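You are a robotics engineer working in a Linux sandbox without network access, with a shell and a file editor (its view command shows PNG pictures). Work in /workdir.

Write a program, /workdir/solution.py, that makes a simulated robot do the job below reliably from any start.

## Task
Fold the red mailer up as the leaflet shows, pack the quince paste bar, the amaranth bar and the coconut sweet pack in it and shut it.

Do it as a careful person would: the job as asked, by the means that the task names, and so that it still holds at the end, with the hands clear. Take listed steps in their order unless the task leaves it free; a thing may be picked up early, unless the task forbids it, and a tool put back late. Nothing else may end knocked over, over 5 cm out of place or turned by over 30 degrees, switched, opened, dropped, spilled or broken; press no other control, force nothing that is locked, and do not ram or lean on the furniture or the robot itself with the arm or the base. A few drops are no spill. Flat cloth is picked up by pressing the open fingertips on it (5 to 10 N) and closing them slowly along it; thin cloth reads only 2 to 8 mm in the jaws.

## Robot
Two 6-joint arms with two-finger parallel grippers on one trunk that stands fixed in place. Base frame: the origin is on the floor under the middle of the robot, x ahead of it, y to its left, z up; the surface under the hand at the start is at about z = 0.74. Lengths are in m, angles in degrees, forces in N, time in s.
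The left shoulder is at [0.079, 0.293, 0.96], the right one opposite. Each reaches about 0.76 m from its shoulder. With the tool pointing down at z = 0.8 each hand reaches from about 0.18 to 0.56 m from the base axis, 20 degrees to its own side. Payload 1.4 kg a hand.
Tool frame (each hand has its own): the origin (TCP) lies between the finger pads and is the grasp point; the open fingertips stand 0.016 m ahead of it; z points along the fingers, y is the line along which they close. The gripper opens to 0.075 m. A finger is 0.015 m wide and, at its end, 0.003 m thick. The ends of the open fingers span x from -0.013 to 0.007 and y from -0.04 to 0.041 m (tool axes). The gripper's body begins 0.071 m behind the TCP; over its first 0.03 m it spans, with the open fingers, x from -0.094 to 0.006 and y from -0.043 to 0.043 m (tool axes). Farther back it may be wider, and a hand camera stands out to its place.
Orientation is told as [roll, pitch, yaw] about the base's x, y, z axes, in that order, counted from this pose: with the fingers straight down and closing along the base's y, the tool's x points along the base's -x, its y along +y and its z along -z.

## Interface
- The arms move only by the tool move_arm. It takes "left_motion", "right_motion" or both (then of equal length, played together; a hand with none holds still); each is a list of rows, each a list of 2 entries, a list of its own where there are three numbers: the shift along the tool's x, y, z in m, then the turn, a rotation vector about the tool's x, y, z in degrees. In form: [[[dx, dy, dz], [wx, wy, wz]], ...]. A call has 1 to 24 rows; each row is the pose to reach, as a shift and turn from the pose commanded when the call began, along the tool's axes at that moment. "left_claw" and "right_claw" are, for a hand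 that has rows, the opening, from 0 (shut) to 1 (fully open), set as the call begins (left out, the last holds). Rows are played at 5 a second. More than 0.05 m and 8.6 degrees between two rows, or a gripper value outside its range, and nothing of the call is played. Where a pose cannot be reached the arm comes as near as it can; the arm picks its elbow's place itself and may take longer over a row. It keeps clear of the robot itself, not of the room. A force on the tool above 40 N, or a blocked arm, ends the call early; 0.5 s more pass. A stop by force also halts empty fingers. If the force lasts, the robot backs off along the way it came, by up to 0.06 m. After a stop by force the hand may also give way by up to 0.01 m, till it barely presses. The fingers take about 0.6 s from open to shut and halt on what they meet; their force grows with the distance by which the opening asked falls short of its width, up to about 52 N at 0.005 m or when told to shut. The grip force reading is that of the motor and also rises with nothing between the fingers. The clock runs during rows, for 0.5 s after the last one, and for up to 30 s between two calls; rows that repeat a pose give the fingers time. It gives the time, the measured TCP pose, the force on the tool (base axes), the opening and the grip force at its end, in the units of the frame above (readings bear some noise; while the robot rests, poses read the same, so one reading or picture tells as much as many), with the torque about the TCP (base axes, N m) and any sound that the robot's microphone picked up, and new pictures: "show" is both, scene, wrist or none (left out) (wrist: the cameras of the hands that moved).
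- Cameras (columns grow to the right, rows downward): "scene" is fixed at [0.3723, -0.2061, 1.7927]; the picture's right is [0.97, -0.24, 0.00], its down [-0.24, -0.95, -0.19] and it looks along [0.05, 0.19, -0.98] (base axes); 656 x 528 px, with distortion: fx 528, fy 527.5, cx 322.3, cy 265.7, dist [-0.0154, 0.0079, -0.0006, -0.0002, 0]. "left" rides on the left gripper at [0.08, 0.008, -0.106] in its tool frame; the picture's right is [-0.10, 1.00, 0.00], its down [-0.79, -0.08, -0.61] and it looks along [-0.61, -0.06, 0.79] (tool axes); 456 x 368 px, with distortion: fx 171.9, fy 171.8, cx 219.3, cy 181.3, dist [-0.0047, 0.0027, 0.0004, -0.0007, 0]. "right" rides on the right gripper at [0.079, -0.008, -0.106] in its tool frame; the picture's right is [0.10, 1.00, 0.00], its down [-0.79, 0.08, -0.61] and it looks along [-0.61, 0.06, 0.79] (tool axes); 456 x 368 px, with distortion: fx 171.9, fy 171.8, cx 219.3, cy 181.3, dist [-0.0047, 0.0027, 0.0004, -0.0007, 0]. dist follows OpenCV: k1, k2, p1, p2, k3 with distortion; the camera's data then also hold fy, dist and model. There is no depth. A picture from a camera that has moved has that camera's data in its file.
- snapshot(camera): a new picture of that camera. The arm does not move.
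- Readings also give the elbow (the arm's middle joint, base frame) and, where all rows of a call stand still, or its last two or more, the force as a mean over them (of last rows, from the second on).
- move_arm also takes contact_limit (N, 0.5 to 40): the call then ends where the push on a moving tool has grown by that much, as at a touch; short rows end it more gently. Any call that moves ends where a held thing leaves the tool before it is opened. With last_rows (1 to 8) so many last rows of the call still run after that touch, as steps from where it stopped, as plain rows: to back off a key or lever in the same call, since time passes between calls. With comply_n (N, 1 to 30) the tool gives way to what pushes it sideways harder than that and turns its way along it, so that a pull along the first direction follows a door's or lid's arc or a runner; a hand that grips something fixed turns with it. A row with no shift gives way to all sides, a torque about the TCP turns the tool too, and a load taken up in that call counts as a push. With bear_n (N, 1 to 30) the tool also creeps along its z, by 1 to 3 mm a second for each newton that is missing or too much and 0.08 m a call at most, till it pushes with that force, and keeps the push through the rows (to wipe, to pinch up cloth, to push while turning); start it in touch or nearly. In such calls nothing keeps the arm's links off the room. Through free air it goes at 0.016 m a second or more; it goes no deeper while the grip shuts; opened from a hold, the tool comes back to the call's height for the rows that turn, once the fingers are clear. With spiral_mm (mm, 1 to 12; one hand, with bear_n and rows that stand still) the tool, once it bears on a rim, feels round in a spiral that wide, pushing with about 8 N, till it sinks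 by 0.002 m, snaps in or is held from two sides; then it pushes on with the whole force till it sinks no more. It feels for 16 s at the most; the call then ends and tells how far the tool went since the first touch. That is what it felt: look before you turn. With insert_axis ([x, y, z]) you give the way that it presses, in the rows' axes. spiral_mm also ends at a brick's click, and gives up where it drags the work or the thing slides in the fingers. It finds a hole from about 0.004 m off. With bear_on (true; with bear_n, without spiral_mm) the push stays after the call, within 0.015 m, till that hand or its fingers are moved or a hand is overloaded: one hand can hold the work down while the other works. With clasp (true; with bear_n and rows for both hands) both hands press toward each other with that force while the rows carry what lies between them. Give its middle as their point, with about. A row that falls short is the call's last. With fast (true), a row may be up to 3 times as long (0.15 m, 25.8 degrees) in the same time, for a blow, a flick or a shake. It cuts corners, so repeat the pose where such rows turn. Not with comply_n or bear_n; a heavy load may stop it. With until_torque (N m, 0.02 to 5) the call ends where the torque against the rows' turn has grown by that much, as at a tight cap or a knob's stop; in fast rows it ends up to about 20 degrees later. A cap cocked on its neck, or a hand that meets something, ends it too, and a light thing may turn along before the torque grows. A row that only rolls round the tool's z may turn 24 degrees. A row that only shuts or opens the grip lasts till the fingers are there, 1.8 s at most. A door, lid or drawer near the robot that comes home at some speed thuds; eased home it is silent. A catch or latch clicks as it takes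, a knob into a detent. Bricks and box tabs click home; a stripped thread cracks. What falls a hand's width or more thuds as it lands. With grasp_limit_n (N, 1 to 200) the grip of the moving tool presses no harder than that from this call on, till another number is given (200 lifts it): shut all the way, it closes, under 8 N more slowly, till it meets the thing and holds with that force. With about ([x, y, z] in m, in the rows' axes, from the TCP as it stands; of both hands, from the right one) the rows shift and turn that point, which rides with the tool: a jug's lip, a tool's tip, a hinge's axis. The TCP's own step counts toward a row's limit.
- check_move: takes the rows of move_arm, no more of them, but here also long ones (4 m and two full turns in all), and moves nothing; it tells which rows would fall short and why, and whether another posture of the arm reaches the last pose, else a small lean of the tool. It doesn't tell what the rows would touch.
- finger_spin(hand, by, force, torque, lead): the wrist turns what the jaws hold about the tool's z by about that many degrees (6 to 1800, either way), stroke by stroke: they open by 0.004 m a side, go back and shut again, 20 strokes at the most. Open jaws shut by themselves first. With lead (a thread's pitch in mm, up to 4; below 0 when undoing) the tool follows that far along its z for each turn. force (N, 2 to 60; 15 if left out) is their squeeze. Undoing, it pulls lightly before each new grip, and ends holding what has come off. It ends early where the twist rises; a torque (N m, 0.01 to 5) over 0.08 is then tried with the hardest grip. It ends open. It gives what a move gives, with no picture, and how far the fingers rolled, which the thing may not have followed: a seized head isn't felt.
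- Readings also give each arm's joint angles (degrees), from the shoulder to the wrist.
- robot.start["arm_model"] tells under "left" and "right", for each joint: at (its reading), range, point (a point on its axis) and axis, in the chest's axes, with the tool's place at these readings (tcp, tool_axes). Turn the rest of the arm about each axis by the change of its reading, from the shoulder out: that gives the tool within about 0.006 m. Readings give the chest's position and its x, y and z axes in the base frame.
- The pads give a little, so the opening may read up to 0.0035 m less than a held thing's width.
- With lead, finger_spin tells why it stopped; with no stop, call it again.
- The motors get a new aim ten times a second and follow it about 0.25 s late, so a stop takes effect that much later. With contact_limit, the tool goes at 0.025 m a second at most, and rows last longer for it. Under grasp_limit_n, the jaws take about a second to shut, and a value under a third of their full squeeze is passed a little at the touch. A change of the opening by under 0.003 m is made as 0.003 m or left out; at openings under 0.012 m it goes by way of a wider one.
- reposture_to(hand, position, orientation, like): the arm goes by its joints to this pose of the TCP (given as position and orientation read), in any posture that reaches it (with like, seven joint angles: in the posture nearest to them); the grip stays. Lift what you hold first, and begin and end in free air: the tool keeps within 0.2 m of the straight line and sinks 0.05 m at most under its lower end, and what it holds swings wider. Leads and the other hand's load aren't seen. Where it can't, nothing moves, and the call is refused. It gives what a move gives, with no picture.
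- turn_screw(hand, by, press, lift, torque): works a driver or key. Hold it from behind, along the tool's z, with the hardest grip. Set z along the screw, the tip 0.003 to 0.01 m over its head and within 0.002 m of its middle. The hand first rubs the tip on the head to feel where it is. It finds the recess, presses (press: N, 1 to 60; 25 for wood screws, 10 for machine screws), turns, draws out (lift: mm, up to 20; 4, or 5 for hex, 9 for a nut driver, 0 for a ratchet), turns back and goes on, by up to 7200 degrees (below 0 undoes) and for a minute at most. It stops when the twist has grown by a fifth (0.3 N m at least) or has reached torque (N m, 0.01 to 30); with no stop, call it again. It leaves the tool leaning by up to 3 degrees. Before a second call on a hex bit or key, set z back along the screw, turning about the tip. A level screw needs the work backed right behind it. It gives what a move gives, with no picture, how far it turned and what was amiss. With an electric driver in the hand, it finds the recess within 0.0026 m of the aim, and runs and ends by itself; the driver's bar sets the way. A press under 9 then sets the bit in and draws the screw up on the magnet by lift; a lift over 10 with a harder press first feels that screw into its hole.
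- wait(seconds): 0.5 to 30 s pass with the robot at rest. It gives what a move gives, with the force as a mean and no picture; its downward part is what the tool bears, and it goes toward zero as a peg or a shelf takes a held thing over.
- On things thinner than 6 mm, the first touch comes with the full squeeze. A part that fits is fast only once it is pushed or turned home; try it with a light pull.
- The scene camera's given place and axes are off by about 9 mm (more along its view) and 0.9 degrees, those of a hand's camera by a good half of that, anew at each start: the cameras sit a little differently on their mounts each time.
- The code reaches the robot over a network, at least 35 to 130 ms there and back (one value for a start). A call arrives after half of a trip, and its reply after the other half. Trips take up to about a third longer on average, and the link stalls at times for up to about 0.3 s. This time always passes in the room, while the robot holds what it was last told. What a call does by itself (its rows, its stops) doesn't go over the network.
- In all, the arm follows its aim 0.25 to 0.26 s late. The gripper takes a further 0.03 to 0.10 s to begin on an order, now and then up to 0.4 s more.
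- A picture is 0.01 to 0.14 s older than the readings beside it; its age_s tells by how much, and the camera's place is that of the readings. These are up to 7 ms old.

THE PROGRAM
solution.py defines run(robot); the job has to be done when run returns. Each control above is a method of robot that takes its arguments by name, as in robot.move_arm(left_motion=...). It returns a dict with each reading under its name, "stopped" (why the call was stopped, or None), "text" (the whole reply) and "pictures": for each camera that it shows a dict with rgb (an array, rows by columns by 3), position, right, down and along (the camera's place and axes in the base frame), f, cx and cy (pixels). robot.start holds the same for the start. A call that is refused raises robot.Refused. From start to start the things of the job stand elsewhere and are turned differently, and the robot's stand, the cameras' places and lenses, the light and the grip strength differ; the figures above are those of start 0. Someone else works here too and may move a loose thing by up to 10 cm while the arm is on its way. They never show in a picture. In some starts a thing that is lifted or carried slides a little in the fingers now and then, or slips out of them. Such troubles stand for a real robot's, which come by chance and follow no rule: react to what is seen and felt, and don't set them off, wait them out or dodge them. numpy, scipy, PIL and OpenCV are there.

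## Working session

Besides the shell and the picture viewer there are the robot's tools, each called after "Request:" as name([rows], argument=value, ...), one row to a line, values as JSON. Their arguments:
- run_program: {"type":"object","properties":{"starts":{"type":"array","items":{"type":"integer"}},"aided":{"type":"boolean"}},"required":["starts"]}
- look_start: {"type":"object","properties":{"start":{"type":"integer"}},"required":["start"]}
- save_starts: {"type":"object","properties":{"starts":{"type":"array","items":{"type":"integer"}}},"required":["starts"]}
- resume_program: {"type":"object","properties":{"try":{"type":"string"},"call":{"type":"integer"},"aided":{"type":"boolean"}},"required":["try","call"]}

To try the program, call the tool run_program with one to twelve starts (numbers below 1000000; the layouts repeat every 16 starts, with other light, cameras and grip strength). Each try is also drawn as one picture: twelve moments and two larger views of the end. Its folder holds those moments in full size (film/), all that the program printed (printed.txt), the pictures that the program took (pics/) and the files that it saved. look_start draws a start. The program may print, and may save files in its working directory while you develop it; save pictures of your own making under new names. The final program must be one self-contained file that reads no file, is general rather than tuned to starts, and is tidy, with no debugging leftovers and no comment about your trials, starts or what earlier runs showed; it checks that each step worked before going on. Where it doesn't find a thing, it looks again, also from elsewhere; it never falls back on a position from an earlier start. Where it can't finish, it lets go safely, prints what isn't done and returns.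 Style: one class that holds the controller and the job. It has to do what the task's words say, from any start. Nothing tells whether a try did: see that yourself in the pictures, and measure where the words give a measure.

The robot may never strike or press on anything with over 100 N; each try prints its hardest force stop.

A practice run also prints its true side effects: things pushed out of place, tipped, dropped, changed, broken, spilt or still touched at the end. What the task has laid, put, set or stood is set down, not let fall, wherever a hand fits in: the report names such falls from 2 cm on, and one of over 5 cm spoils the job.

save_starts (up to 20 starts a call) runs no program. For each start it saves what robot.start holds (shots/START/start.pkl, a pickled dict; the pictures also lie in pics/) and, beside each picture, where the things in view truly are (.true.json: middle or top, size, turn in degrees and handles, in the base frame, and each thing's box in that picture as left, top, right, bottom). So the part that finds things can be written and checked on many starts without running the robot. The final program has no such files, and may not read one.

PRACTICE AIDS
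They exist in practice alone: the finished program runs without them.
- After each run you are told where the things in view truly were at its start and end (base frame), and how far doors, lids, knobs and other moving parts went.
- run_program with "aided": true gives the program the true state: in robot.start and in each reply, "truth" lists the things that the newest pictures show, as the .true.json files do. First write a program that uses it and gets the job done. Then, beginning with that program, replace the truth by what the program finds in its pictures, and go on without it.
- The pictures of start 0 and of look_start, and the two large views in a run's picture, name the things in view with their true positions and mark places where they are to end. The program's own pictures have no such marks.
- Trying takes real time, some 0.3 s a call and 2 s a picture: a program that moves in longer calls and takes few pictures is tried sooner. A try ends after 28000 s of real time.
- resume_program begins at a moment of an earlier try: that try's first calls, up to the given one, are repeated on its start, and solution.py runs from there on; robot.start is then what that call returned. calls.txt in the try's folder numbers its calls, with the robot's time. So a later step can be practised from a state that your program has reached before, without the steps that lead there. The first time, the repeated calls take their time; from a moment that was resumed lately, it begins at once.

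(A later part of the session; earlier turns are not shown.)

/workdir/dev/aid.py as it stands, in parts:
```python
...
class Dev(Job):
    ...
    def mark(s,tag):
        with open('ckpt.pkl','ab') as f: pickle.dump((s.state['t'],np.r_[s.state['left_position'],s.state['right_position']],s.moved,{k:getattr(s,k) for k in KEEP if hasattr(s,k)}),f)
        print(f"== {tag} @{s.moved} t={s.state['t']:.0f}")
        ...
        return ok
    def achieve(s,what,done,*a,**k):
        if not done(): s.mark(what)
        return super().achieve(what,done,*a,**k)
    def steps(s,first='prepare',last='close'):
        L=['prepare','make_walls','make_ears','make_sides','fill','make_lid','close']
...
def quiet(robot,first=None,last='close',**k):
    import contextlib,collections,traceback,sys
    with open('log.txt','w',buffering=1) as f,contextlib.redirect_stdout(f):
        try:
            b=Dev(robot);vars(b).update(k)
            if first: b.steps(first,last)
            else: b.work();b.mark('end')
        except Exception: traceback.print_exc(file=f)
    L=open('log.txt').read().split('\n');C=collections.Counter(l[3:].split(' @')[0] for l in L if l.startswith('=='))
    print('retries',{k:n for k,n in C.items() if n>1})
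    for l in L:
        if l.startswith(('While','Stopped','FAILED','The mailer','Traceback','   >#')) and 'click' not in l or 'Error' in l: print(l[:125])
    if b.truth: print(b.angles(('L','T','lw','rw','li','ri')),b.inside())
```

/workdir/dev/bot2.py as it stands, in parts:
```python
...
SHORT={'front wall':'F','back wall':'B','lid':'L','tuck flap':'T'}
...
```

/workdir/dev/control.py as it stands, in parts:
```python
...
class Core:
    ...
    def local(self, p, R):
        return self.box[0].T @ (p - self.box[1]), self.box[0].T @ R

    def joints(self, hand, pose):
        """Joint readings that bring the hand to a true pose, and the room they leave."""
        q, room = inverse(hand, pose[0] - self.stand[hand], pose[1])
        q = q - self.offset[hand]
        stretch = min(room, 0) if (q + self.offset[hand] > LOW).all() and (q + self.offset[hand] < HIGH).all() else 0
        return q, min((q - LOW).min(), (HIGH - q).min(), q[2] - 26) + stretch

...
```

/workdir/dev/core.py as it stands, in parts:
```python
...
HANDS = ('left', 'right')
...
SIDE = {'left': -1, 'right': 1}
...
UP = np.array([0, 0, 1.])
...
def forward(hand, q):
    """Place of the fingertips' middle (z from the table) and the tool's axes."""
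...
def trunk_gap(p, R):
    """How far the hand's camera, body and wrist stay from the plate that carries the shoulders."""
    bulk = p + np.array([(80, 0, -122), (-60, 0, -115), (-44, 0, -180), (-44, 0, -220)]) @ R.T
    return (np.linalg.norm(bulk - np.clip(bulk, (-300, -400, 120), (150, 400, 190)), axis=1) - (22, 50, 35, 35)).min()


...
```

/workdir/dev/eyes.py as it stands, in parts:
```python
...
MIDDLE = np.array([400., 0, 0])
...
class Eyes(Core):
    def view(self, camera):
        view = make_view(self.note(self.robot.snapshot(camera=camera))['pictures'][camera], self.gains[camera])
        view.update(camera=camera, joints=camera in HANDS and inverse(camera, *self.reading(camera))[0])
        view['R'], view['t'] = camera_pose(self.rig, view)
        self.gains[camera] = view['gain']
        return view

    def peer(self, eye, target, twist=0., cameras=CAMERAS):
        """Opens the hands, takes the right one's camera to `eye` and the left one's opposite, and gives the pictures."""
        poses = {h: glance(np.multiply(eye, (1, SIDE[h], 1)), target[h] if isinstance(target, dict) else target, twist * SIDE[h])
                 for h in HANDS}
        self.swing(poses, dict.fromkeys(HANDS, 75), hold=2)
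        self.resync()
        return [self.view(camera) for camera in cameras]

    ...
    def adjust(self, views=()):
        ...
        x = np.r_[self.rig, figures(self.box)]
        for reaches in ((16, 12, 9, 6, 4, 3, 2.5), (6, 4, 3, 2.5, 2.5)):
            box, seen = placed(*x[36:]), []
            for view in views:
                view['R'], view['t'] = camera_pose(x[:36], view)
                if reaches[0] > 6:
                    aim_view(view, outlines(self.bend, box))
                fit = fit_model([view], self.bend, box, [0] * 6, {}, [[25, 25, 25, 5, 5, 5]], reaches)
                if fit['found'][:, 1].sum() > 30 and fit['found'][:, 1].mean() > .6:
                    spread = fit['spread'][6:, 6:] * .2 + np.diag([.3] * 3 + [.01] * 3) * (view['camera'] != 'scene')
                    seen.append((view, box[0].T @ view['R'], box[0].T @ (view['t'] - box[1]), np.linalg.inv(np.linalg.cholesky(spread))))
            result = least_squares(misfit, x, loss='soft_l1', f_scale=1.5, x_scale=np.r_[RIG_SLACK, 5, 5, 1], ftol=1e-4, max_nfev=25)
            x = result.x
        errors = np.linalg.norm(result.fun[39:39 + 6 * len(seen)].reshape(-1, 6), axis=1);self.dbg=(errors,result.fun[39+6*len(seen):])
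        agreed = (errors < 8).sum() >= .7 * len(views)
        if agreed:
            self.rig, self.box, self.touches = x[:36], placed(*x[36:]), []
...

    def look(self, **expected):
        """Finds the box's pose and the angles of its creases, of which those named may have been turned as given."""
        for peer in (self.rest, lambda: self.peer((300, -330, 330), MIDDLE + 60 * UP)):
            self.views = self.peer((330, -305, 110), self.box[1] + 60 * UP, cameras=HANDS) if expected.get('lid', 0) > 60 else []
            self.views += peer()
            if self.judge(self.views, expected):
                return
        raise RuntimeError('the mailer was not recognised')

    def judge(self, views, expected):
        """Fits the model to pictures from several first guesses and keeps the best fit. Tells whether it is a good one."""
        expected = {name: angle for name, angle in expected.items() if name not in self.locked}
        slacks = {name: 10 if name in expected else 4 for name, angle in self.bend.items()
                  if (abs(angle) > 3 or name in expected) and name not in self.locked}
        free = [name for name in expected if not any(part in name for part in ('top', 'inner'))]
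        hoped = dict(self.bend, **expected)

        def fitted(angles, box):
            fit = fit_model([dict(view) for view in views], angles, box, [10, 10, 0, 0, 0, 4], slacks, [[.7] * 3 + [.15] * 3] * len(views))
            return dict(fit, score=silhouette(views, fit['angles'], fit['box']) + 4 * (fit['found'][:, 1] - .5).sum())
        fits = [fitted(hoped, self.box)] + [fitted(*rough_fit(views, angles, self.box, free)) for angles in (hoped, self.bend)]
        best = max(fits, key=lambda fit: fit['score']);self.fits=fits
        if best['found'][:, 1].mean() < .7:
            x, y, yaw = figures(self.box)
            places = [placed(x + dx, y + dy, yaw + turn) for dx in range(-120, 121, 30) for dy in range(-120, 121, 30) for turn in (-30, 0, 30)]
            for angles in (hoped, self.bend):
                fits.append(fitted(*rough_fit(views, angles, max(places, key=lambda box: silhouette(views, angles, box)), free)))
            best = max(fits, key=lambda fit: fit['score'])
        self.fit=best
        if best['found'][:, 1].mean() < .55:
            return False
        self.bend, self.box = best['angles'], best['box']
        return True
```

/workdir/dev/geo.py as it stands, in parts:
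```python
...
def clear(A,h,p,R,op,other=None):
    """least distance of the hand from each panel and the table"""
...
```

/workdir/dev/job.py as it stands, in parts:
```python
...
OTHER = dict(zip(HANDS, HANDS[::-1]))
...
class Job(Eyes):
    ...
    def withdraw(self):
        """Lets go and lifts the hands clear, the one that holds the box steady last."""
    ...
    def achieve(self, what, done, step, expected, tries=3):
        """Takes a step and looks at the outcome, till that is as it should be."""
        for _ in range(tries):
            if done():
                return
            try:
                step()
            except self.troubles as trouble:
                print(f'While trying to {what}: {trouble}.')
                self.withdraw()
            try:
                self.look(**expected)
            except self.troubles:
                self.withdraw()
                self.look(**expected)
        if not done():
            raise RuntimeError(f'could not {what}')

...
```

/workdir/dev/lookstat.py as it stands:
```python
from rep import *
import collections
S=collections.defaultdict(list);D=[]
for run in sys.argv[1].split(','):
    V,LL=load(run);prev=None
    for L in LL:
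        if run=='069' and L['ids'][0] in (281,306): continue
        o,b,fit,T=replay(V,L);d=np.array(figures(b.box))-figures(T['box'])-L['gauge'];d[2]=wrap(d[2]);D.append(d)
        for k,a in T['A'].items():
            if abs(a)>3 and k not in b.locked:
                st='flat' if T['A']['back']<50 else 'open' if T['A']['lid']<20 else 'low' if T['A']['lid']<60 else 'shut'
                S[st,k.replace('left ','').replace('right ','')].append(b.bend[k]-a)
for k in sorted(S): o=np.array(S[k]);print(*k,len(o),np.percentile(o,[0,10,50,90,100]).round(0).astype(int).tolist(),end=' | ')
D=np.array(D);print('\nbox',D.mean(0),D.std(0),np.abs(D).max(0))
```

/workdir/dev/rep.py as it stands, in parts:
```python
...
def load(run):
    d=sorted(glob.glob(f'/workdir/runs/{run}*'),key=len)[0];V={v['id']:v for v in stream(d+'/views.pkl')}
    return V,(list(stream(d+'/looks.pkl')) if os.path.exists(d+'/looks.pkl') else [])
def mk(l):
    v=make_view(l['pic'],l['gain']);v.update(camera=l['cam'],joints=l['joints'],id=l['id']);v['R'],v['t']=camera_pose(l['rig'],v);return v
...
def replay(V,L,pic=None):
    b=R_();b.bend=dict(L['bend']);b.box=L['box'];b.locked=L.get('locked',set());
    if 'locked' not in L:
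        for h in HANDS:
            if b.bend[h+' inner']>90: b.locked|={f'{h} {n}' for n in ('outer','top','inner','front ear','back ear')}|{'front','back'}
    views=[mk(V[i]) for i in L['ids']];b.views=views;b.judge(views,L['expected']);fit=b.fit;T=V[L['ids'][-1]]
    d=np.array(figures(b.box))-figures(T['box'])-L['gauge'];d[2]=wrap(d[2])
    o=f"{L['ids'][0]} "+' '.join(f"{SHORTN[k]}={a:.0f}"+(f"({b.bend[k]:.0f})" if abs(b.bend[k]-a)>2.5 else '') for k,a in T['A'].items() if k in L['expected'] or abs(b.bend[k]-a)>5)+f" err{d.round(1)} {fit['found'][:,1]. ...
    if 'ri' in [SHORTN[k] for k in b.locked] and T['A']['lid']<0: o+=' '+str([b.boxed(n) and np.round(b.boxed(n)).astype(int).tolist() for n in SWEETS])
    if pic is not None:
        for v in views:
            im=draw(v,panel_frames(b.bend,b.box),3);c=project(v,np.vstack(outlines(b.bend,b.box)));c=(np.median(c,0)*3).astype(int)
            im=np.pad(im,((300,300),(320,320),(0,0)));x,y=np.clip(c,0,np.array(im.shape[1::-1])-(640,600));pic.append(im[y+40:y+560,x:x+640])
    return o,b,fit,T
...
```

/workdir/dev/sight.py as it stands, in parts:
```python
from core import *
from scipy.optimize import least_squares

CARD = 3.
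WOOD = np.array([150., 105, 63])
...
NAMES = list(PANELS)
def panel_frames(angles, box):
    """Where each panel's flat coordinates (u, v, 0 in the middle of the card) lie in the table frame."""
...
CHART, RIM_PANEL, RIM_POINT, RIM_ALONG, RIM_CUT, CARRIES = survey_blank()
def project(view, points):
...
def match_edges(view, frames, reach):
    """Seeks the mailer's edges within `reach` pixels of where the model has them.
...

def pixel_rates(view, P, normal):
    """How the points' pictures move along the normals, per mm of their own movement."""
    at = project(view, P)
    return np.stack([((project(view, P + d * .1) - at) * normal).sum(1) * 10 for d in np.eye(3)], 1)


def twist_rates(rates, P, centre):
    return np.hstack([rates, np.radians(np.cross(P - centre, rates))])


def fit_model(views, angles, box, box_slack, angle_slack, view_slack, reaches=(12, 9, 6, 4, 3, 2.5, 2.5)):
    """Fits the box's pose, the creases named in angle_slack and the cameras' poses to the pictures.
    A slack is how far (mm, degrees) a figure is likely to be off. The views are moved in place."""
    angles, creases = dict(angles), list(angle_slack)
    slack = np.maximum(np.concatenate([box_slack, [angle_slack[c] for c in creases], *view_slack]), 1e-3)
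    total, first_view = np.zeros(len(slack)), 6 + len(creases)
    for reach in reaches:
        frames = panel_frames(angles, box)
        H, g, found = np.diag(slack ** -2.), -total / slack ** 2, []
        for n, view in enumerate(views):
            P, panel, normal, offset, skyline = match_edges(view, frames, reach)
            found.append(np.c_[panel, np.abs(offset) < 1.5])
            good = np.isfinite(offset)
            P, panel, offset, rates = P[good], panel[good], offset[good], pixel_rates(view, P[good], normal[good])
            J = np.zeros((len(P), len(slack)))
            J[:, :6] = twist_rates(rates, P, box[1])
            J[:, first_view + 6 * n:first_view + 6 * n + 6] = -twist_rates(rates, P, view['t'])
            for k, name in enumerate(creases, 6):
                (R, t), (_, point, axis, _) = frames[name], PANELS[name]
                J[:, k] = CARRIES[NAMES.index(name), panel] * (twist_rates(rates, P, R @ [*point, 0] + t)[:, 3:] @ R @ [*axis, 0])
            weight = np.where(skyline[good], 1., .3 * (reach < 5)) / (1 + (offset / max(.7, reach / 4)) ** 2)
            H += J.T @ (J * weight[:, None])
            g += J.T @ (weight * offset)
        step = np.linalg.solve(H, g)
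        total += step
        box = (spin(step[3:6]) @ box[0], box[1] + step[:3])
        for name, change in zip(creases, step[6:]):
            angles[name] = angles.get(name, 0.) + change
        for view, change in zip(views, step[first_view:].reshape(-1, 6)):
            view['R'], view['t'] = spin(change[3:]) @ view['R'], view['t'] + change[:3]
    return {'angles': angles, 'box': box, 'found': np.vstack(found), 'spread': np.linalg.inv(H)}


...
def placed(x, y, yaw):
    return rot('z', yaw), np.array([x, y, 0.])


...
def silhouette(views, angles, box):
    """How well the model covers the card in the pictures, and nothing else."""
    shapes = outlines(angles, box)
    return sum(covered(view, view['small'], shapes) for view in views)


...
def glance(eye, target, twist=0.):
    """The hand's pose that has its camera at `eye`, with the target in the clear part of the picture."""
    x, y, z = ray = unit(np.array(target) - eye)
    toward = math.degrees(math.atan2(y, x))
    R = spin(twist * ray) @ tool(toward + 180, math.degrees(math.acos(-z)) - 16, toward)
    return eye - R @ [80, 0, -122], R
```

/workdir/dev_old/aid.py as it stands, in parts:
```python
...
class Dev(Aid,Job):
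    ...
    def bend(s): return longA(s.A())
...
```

View /tmp/v.png

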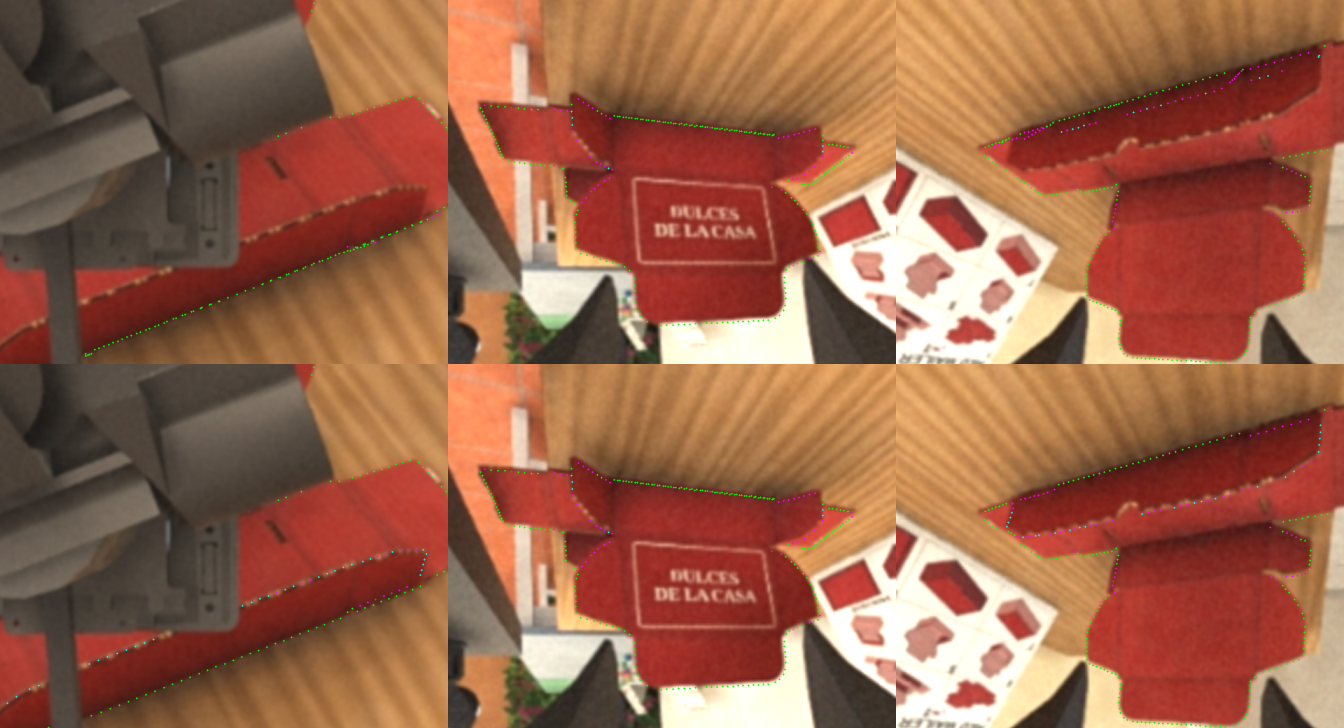

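```bash
cd /workdir/dev; R=071_start10,071_start2,071_start7,074_start4,074_start5,074_start6,074_start8,088_start1,088_start3,088_start9,088_start11; echo $R > runs.txt; cp sight.py /tmp/sight_old.py; sed -i "s/if 'ri' in \[SHORTN\[k\] for k in b.locked\] and T/if pic is not None and 'ri' in [SHORTN[k] for k in b.locked] and T/" rep.py; export OMP_NUM_THREADS=1 OPENBLAS_NUM_THREADS=1; mkdir -p /tmp/old; cp *.py /tmp/old/; (cd /tmp/old; python lookstat.py $R > /tmp/old.txt 2>&1) & python - <<'E'
s=open('sight.py').read()
def rep(a,b):
    global s
    assert s.count(a)==1,(a,s.count(a)); s=s.replace(a,b)
rep("""                J[:, k] = CARRIES[NAMES.index(name), panel] * (twist_rates(rates, P, R @ [*point, 0] + t)[:, 3:] @ R @ [*axis, 0])
""","""                levers = np.cross(R @ [*axis, 0], P - R @ [*point, 0] - t)
                J[:, k] = CARRIES[NAMES.index(name), panel] * (np.linalg.norm(levers, axis=1) > 10) * np.radians((levers * rates).sum(1))
""")
rep("""            found.append(np.c_[panel, np.abs(offset) < 1.5])
""","""            found.append(np.c_[np.abs(offset) < 1.5, own_share(view, P) if reach == reaches[-1] else offset])
""")
rep("""def pixel_rates(""","""def own_share(view, P):
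    \"\"\"For each edge point 1, or a half if a different edge falls on the same spot of the picture.\"\"\"
    at = project(view, P)
    spacing = 3.5 * view['f'] / np.linalg.norm(P - view['t'], axis=1)
    return 1 - .5 * ((cdist(at, at) < np.maximum(spacing, 2)[:, None]) & (cdist(P, P) > 25)).any(1)


def pixel_rates(""")
rep("from scipy.optimize import least_squares\n","from scipy.optimize import least_squares\nfrom scipy.spatial.distance import cdist\n")
rep("""            found.append(np.c_[np.abs(offset) < 1.5, own_share(view, P) if reach == reaches[-1] else offset])
""","""            matches.append((view, P, np.abs(offset) < 1.5))
""")
rep("H, g, found = np.diag","H, g, matches = np.diag")
rep("""    return {'angles': angles, 'box': box, 'found': np.vstack(found), 'spread': np.linalg.inv(H)}""",
"""    return {'angles': angles, 'box': box, 'found': np.concatenate([found for _, _, found in matches]), 'spread': np.linalg.inv(H),
            'support': sum((found - .5) @ own_share(view, P) for view, P, found in matches)}""")
open('sight.py','w').write(s)
for f in ('eyes.py','aid.py','rep.py'):
    s=open(f).read();s=s.replace("4 * (fit['found'][:, 1] - .5).sum()","4 * fit['support']").replace("['found'][:, 1]","['found']").replace("['found'][:,1]","['found']");open(f,'w').write(s)
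E
grep -n "found'" *.py | cut -c1-140; time python lookstat.py $R; wait; cat /tmp/old.txt
```

```text
aid.py:91:              np.array(figures(s.true_box())).round(),'err',d.round(),'%.2f %.0fs'%(fit['found'].mean(),time.process_time()-t0))
eyes.py:51:                if fit['found'].sum() > 30 and fit['found'].mean() > .6:
eyes.py:83:        raise RuntimeError('the flat mailer was not found')
eyes.py:98:        raise RuntimeError(f'the {name} was not found')
eyes.py:129:        if best['found'].mean() < .7:
eyes.py:136:        if best['found'].mean() < .55:
jtest.py:15:            H=[(max(abs(f['angles'][n]-T['A'][n]) for n in ks),f['score']-4*(f['found'][:,1]-.5).sum(),f['found'][:,1].sum(),len
rep.py:18:    o=f"{L['ids'][0]} "+' '.join(f"{SHORTN[k]}={a:.0f}"+(f"({b.bend[k]:.0f})" if abs(b.bend[k]-a)>2.5 else '') for k,a in T['A'].i
sight.py:242:    return {'angles': angles, 'box': box, 'found': np.concatenate([found for _, _, found in matches]), 'spread': np.linalg.inv(
flat back 3 [-2, -2, -2, -2, -2] | flat front 22 [-1, -1, 0, 1, 1] | flat lid 3 [-1, -1, -1, -1, -1] | flat tuck 20 [-1, -1, 0, 46, 47] | low lid 9 [3, 3, 4, 4, 4] | low tuck 9 [-3, -3, -2, -2, -1] | low wing 18 [-1, 1, 2, 5, 8] | open back 52 [0, 1, 2, 2, 3] | open back ear 112 [-213, -2, 0, 3, 6] | open front 52 [-32, -1, 1, 2, 4] | open front ear 41 [-77, -1, 0, 2, 4] | open inner 1 [-59, -59, -59, -59, -59] | open lid 129 [-4, -3, 0, 2, 3] | open outer 1 [-51, -51, -51, -51, -51] | open top 1 [-50, -50, -50, -50, -50] | open tuck 129 [-3, -1, 1, 5, 33] | open wing 40 [-1, 1, 2, 4, 6] | shut lid 10 [-4, -2, 0, 4, 6] | shut tuck 10 [-16, -14, -2, 11, 13] | shut wing 20 [-1, 0, 2, 5, 10] | 
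box [0.2 0.2 0. ] [0.7 0.5 0.1] [3.2 1.4 0.5]
flat back 3 [-2, -2, -2, -2, -2] | flat front 22 [-1, -1, 0, 1, 1] | flat lid 3 [-1, -1, -1, -1, -1] | flat tuck 20 [-1, -1, 0, 46, 47] | low lid 9 [3, 3, 4, 4, 4] | low tuck 9 [-3, -3, -2, -2, -1] | low wing 18 [0, 1, 3, 4, 8] | open back 52 [0, 0, 2, 2, 3] | open back ear 112 [-217, -2, 0, 3, 6] | open front 52 [-32, -1, 1, 2, 4] | open front ear 41 [-80, -1, 0, 1, 4] | open inner 1 [-59, -59, -59, -59, -59] | open lid 129 [-4, -3, 0, 2, 3] | open outer 1 [-51, -51, -51, -51, -51] | open top 1 [-50, -50, -50, -50, -50] | open tuck 129 [-3, -1, 1, 5, 32] | open wing 40 [0, 1, 2, 4, 6] | shut lid 10 [-4, -2, 0, 4, 6] | shut tuck 10 [-16, -14, -4, 10, 13] | shut wing 20 [-1, 0, 2, 5, 10] | 
box [0.2 0.2 0. ] [0.7 0.5 0.1] [3.2 1.4 0.5]
real	1m35.144s
user	3m6.687s
sys	0m1.017s
```

```bash
cd /workdir/dev; export OMP_NUM_THREADS=1; cat > outl.py <<'E'
from rep import *
from multiprocessing import Pool
def one(run):
    V,LL=load(run);out=[]
    for L in LL:
        o,b,fit,T=replay(V,L)
        if any(abs(b.bend[k]-a)>8 and k not in b.locked and not(k=='tuck' and T['A']['lid']>60) for k,a in T['A'].items()): out.append(run+' '+o[:150])
    return out
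for o in sum(Pool(2).map(one,sys.argv[1].split(','),1),[]): print(o)
E
python outl.py $(cat runs.txt); python - <<'E'
from rep import *
V,LL=load('088_start1');L=LL[-3]
o,b,fit,T=replay(V,L);views=[mk(V[i]) for i in L['ids']]
for f in b.fits: print(round(f['angles']['front']),round(f['score']),round(silhouette(views,f['angles'],f['box'])),f['support'])
for reaches in ((12,),(12,9),(12,9,6),(4,3,2.5,2.5)):
    f=fit_model([dict(v) for v in views],dict(b.bend,front=78),b.box,[10,10,0,0,0,4],{'front':10},[[.7]*3+[.15]*3]*3,reaches);print(reaches,f['angles']['front'],f['support'])
fr=panel_frames(dict(b.bend,front=78),b.box)
for v in views:
    P,panel,n,off,sky=match_edges(v,fr,12);m=np.isin(panel,[NAMES.index(k) for k in NAMES if 'front' in k])&sky
    print(v['camera'],[(NAMES[k][0],*((p-b.box[1])@b.box[0]).round().astype(int).tolist(),round(float(o),1)) for k,p,o in zip(panel[m],P[m],off[m])][::5])
E
```

```text
071_start2 255 T=16(22) rbe=83(74) ro=51(0) rt=50(-0) ri=59(0) err[ 1.4 -0.3 -0. ] 0.72 [-9, 0, 0]
074_start4 139 T=19(52) lbe=-44(-39) rfe=77 rbe=72 err[ 0.5  0.  -0. ] 0.86 [0, -18, -429]
074_start4 153 T=19(52) lfe=76 lbe=73 err[-0.2  1.4 -0. ] 0.87 [0, -80, -203]
074_start8 151 T=17(49) rfe=74(-3) rbe=71(-142) err[ 1.  -1.4  0.1] 0.85 [-7, -22, 0]
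074_start8 165 T=17(47) lfe=76 lbe=74(81) err[ 0.3 -0.3  0. ] 0.90 [-8, 0, -61]
074_start8 179 T=17(47) lfe=78 lbe=76 err[ 0.6 -0.2  0.1] 0.89 [0, -14, -33]
074_start8 193 T=17(47) lfe=78 lbe=78 err[ 0.3 -0.5  0.1] 0.91 [0, -18, -87]
088_start1 143 F=79(52) err[ 0.   0.2 -0.1] 0.94 [-23, -27, 0]
088_start1 171 F=82(50) err[ 0.3 -0.1 -0.1] 0.96 [-17, -17, 0]
088_start3 362 L=70 T=102(97) rw=90(99) err[ 0.6  0.2 -0. ] 0.89 [0, -25, -3]
088_start3 373 L=92 T=88(97) rw=90(100) err[-0.4 -0.2 -0.1] 0.88 [-216, -216, 0]
088_start9 352 L=40(44) lw=91 rw=91(99) err[-2.1  0.3  0. ] 0.90 [-16, -14, 0]
78 10928 9624 326.0
78 10924 9624 325.0
52 10951 9626 331.25
(12,) 85.87422977945032 260.0
(12, 9) 90.3741919387338 255.0
(12, 9, 6) 86.10805329573724 268.5
(4, 3, 2.5, 2.5) 77.77202988713637 325.0
scene [('f', 95, -61, 6, 1.1), ('f', 66, -60, 1, -0.1), ('f', 36, -60, 1, -0.1), ('f', 6, -60, 1, -0.1), ('f', -24, -60, 1, -0.3), ('f', -54, -60, 1, -0.2), ('f', -84, -60, 1, -0.0), ('l', -129, -60, 5, 2.1), ('r', 135, -60, 5, 1.8), ('r', 105, -60, 5, 1.6)]
left [('l', -150, -62, 14, 0.4), ('l', -146, -68, 43, -1.1)]
right [('f', 95, -61, 6, 4.2), ('f', 66, -60, 1, 1.0), ('f', 36, -60, 1, 0.9), ('f', 6, -60, 1, 0.8), ('f', -24, -60, 1, 0.7), ('f', -54, -60, 1, 0.7), ('f', -84, -60, 1, 1.1), ('l', -117, -60, 5, 3.4), ('r', 129, -70, 53, 1.6), ('r', 141, -60, 5, 2.4), ('r', 111, -60, 5, 2.4)]
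```

```bash
cd /workdir/dev; python - <<'E'
from aid import *
class B(Job):
    def __init__(s): s.offset={h:np.zeros(6) for h in HANDS};s.stand={h:np.zeros(3) for h in HANDS}
b=B()
A0={k:0. for k in SHORT.values()}|dict(B=96,L=-8,F=80,T=10)
def poses(eye,target,tw): return {h:glance(np.multiply(eye,(1,SIDE[h],1)),target,tw*SIDE[h]) for h in HANDS}
rest=poses((235,-365,245),MIDDLE+50*UP,0)
for eye,tw in (((250,-150,370),70),((260,-120,360),90),((270,-100,350),100),((250,-170,370),50),((300,-110,370),110)):
  out=[]
  for box in ((391,-50,4),(391,50,180),(388,0,-90),(420,30,-80)):
    b.box=placed(*box);P=poses(eye,MIDDLE+50*UP,tw);q={h:b.joints(h,P[h]) for h in HANDS};q0={h:b.joints(h,rest[h])[0] for h in HANDS};m=[1e9,1e9,1e9]
    for k in np.linspace(0,1,7):
        W={h:forward(h,q0[h]+k*(q[h][0]-q0[h])) for h in HANDS}
        for h in HANDS:
            c=geo.clear(A0,h,*b.local(*W[h]),75,(OTHER[h],*b.local(*W[OTHER[h]]),75));m[0]=min(m[0],c.pop('hand')[0]);m[1]=min(m[1],min(d for d,_ in c.values()));m[2]=min(m[2],trunk_gap(*W[h]))
    out.append(np.round(m).astype(int).tolist())
  print(eye,tw,q['right'][0].round(),round(q['right'][1]),P['right'][0].round(),out)
print(q0['right'].round())
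E
```

```text
(250, -150, 370) 70 [ 15.   3. 100.  59.  63.  39.] 29 [ 342. -116.  262.] [[162, 95, 79], [162, 97, 79], [162, 95, 79], [162, 102, 79]]
(260, -120, 360) 90 [ 14.  -2. 114.  47.  62.  64.] 41 [ 342. -107.  240.] [[159, 84, 69], [159, 86, 69], [159, 74, 69], [159, 79, 69]]
(270, -100, 350) 100 [ 16.  -4. 121.  39.  64.  80.] 38 [344. -97. 224.] [[152, 75, 64], [152, 77, 64], [152, 61, 64], [152, 67, 64]]
(250, -170, 370) 50 [19.  7. 91. 66. 67. 20.] 22 [ 343. -115.  272.] [[157, 96, 79], [157, 99, 79], [157, 109, 79], [157, 106, 79]]
(300, -110, 370) 110 [ 13.   4. 110.  50.  60.  76.] 38 [ 361. -104.  237.] [[165, 86, 69], [165, 86, 69], [165, 51, 69], [165, 57, 69]]
[ -8. -22. 130.  55.  44. -67.]
```

```bash
cd /workdir/dev; python - <<'E'
def edit(f,*pairs):
    s=open(f).read()
    for a,b in pairs:
        assert s.count(a)==1,(a,s.count(a)); s=s.replace(a,b)
    open(f,'w').write(s)
s=open('eyes.py').read();a=s.index("    def look(self, **expected):");b=s.index("    def judge(")
s=s[:a]+'''    def look(self, **expected):
        """Finds the box's pose and the angles of its creases, of which those named may have been turned as given."""
        self.views = self.peer((330, -305, 110), self.box[1] + 60 * UP, cameras=HANDS) if expected.get('lid', 0) > 60 else []
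        self.views += self.rest()
        if not self.judge(self.views, expected) and not self.look_again(expected):
            raise RuntimeError('the mailer was not recognised')

    def look_again(self, expected):
        """Adds pictures from above to the last ones and judges anew."""
        self.views += self.peer((260, -120, 360), MIDDLE + 50 * UP, 90, HANDS)
        self.rest(())
        return self.judge(self.views, expected)

'''+s[b:]
open('eyes.py','w').write(s)
edit('job.py',("""                self.withdraw()
                self.look(**expected)
""","""                self.withdraw()
                self.look(**expected)
            if not done() and any(angle > 20 for angle in expected.values()):
                self.look_again(expected)
"""))
edit('aid.py',("""    def achieve(s,what,done,*a,**k):
        if not done(): s.mark(what)
        return super().achieve(what,done,*a,**k)
""","""    def achieve(s,what,done,step,*a,**k):
        def marked(): s.mark(what);step()
        return super().achieve(what,done,marked,*a,**k)
"""),("and 'click' not in l or","and 'click' not in l and 'as was asked' not in l and 'held thing' not in l or"))
E
cd ..; for r in 3 9 11; do echo "-- $r"; grep -v "^   >.*click" runs/088_start$r/log.txt | grep -v "^look .*err \[ *-\?[01]\. *-\?[01]\. *-\?[01]\.\] 0.[89]. .s$" | cut -c1-150 | grep -v "^==" | head -20; done; grep -B2 -A3 "^#13[01] " runs/088_start9/show.txt | cut -c1-150;  grep -B2 -A3 "^#12[34] " runs/088_start11/show.txt | cut -c1-150; grep "^  130 " runs/088_start9/moves.txt; grep "^  123 " runs/088_start11/moves.txt
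```

```text
-- 3
adjust True 11 / 11 worst [4.7 5.7] touch [] gauge [ 0.1 -1.   0.1] 4s
flat [476. -76. -52.] err [ 0. -3.  2.]
stroke 12 12 [-131.   42.    0.] 0
flat [340. -36. -56.] err [-5.  1. -2.]
stroke 8 16 [2. 5. 0.] 56
flat [336. -28. -36.] err [-0.  1.  1.]
stroke 10 13 [ 20. -16.   0.] 36
flat [360. -52. -16.] err [-1.  1. -0.]
stroke 8 8 [13. -1.  0.] 16
flat [368. -60.  -8.] err [-0. -2. -1.]
stroke 6 6 [12.  6.  0.] 8
flat [376. -56.  -4.] err [-1. -1. -1.]
adjust True 11 / 11 worst [5.6 6.1] touch [ 0.4 -0.5  0.2  0.4  0.   1.2  0.8  0.5  0.9  0.4] gauge [-0.5 -0.7  0.1] 3s
[51. -0.  6.] qui 51,3,13 y0 t0 | ama -420,106,9 y-7 t0 | coc 367,50,9 y61 t0 | 
[-48.  -1.   2.] qui 51,3,13 y0 t0 | ama -48,1,12 y0 t0 | coc 367,50,9 y61 t0 | 
look  [398. -10. -90.] err [2. 0. 0.] 0.85 0s
[-1. -0. -0.] qui 55,3,13 y1 t0 | ama -56,3,12 y-1 t0 | coc 1,3,12 y1 t0 | 
look lw=0 rw=91(93) [395.  -5. -90.] err [2. 1. 0.] 0.87 0s
   ># 358 stopped in row 4 (right hand): the held thing left the tool; the commanded pose is now the measured one
The mailer is folded, packed and shut.
-- 9
adjust True 11 / 11 worst [4.6 5.7] touch [] gauge [0.5 0.7 0.1] 3s
flat [428. 208. -60.] err [ 0.  3. -2.]
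stroke 19 19 [ -88. -236.    0.] 0
flat [332. -32. -60.] err [-2.  1. -2.]
stroke 8 17 [8. 4. 0.] 60
flat [332. -28. -40.] err [-1.  0.  1.]
stroke 12 14 [ 21. -14.   0.] 40
flat [328. -52. -20.] err [1. 0. 1.]
stroke 11 11 [41.  0.  0.] 20
flat [340. -56. -16.] err [1. 0. 0.]
stroke 9 9 [33.  3.  0.] 16
flat [372. -72.   0.] err [3. 1. 2.]
stroke 5 5 [16. 17.  0.] 0
flat [380. -56.  -4.] err [-4.  1. -1.]
adjust True 11 / 11 worst [6.6 6.8] touch [-0.6  2.2  0.5 -0.2  0.5  1.2  0.7  0.5  0.4  1.3  1.   0.2] gauge [0.7 1.1 0. ] 3s
   ># 130 stopped in row 5 (right hand): the force on the tool passed its limit at 40 N (the readings are from after the stop); the commande
While trying to start the flaps: the right hand was stopped on its way.
[48. -1. -0.] qui 47,1,13 y-0 t0 | ama -531,65,8 y73 t0 | coc 370,28,9 y1 t0 | 
ama [464. 530.  74.] err [-3.  5.  1.]
[-55.   2.   2.] qui 47,1,13 y-0 t0 | ama -52,1,12 y-1 t0 | coc 370,28,9 y1 t0 | 
-- 11
adjust True 11 / 11 worst [4.6 4.9] touch [] gauge [ 1.2 -0.6  0.1] 4s
flat [ 424.  -32. -100.] err [-1. -2.  1.]
stroke 10 10 [-90.  42.   0.] 0
flat [ 316.   20. -100.] err [-2.  2. -1.]
stroke 8 23 [ 18. -10.   0.] -80
flat [ 312.   36. -116.] err [-2. -2.  1.]
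stroke 8 20 [ 27. -12.   0.] -64
flat [ 328.   52. -136.] err [ 1.  1. -1.]
stroke 9 15 [ 22. -12.   0.] -44
flat [ 344.   56. -160.] err [-2. -2.  2.]
stroke 10 10 [25. -4.  0.] -20
flat [ 356.   60. -172.] err [-3. -0.  0.]
stroke 7 7 [24. -6.  0.] -8
flat [ 368.   56. -176.] err [-2. -2. -0.]
adjust True 11 / 11 worst [5.5 5.7] touch [-0.3 -0.7  0.1  0.6  0.2  0.6  1.1 -0.3  0.1  0.5  0.4  0.2] gauge [ 1.2 -0.3 -0.1] 3s
   ># 123 stopped in row 3 (left hand): the force on the tool passed its limit at 40 N (the readings are from after the stop); the commanded
   ># 255 stopped in row 2 (left hand): the held thing left the tool; the commanded pose is now the measured one
[49.  5.  3.] qui 49,6,13 y0 t0 | ama -466,169,9 y67 t0 | coc 378,15,9 y0 t0 | 
[-54.  -2.   1.] qui 49,6,13 y0 t0 | ama -52,-0,12 y0 t0 | coc 378,15,9 y0 t0 | 
[-1.  5.  0.] qui 55,7,13 y2 t0 | ama -56,1,12 y-1 t0 | coc -1,5,12 y1 t0 | 
#96 down r(2,167,4) e(2,-3,-10) F(1,0,4) o0  |-3,0,0 r-0,0,-0
#122 press l(-25,-80,-1) e(5,-6,11) F(-0,-2,28) o74  |0,4,0 r0,0,-0
#123 shut l(-26,-80,1) e(0,0,0) F(-2,-6,34) o69  |1,2,0 r0,0,-0
#124 rolled l(-27,-71,23) e(3,-15,21) F(-2,2,22) o70  |1,2,0 r0,0,-0
#128 press r(-28,246,-1) e(2,4,12) F(-0,1,25) o75  |2,-1,0 r-0,-0,-0
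#129 shut r(-27,246,-1) e(3,7,12) F(-3,5,25) o71  |1,1,1 r-0,0,-0
#130 rolled r(-29,234,19) e(1,11,17) F(0,1,13) o55 T=14 |1,2,1 r-0,0,-0
  130 nip:79 r e[ -4 -16  24] dq[-0.  -2.   0.9  4.2  2.9 -1.8] F[-2 -1  1]
  123 nip:77 l e[ 4 -7 13] dq[-0.3 -1.6 -0.7  4.   0.7 -0.9] F[-2 -6 34]
```

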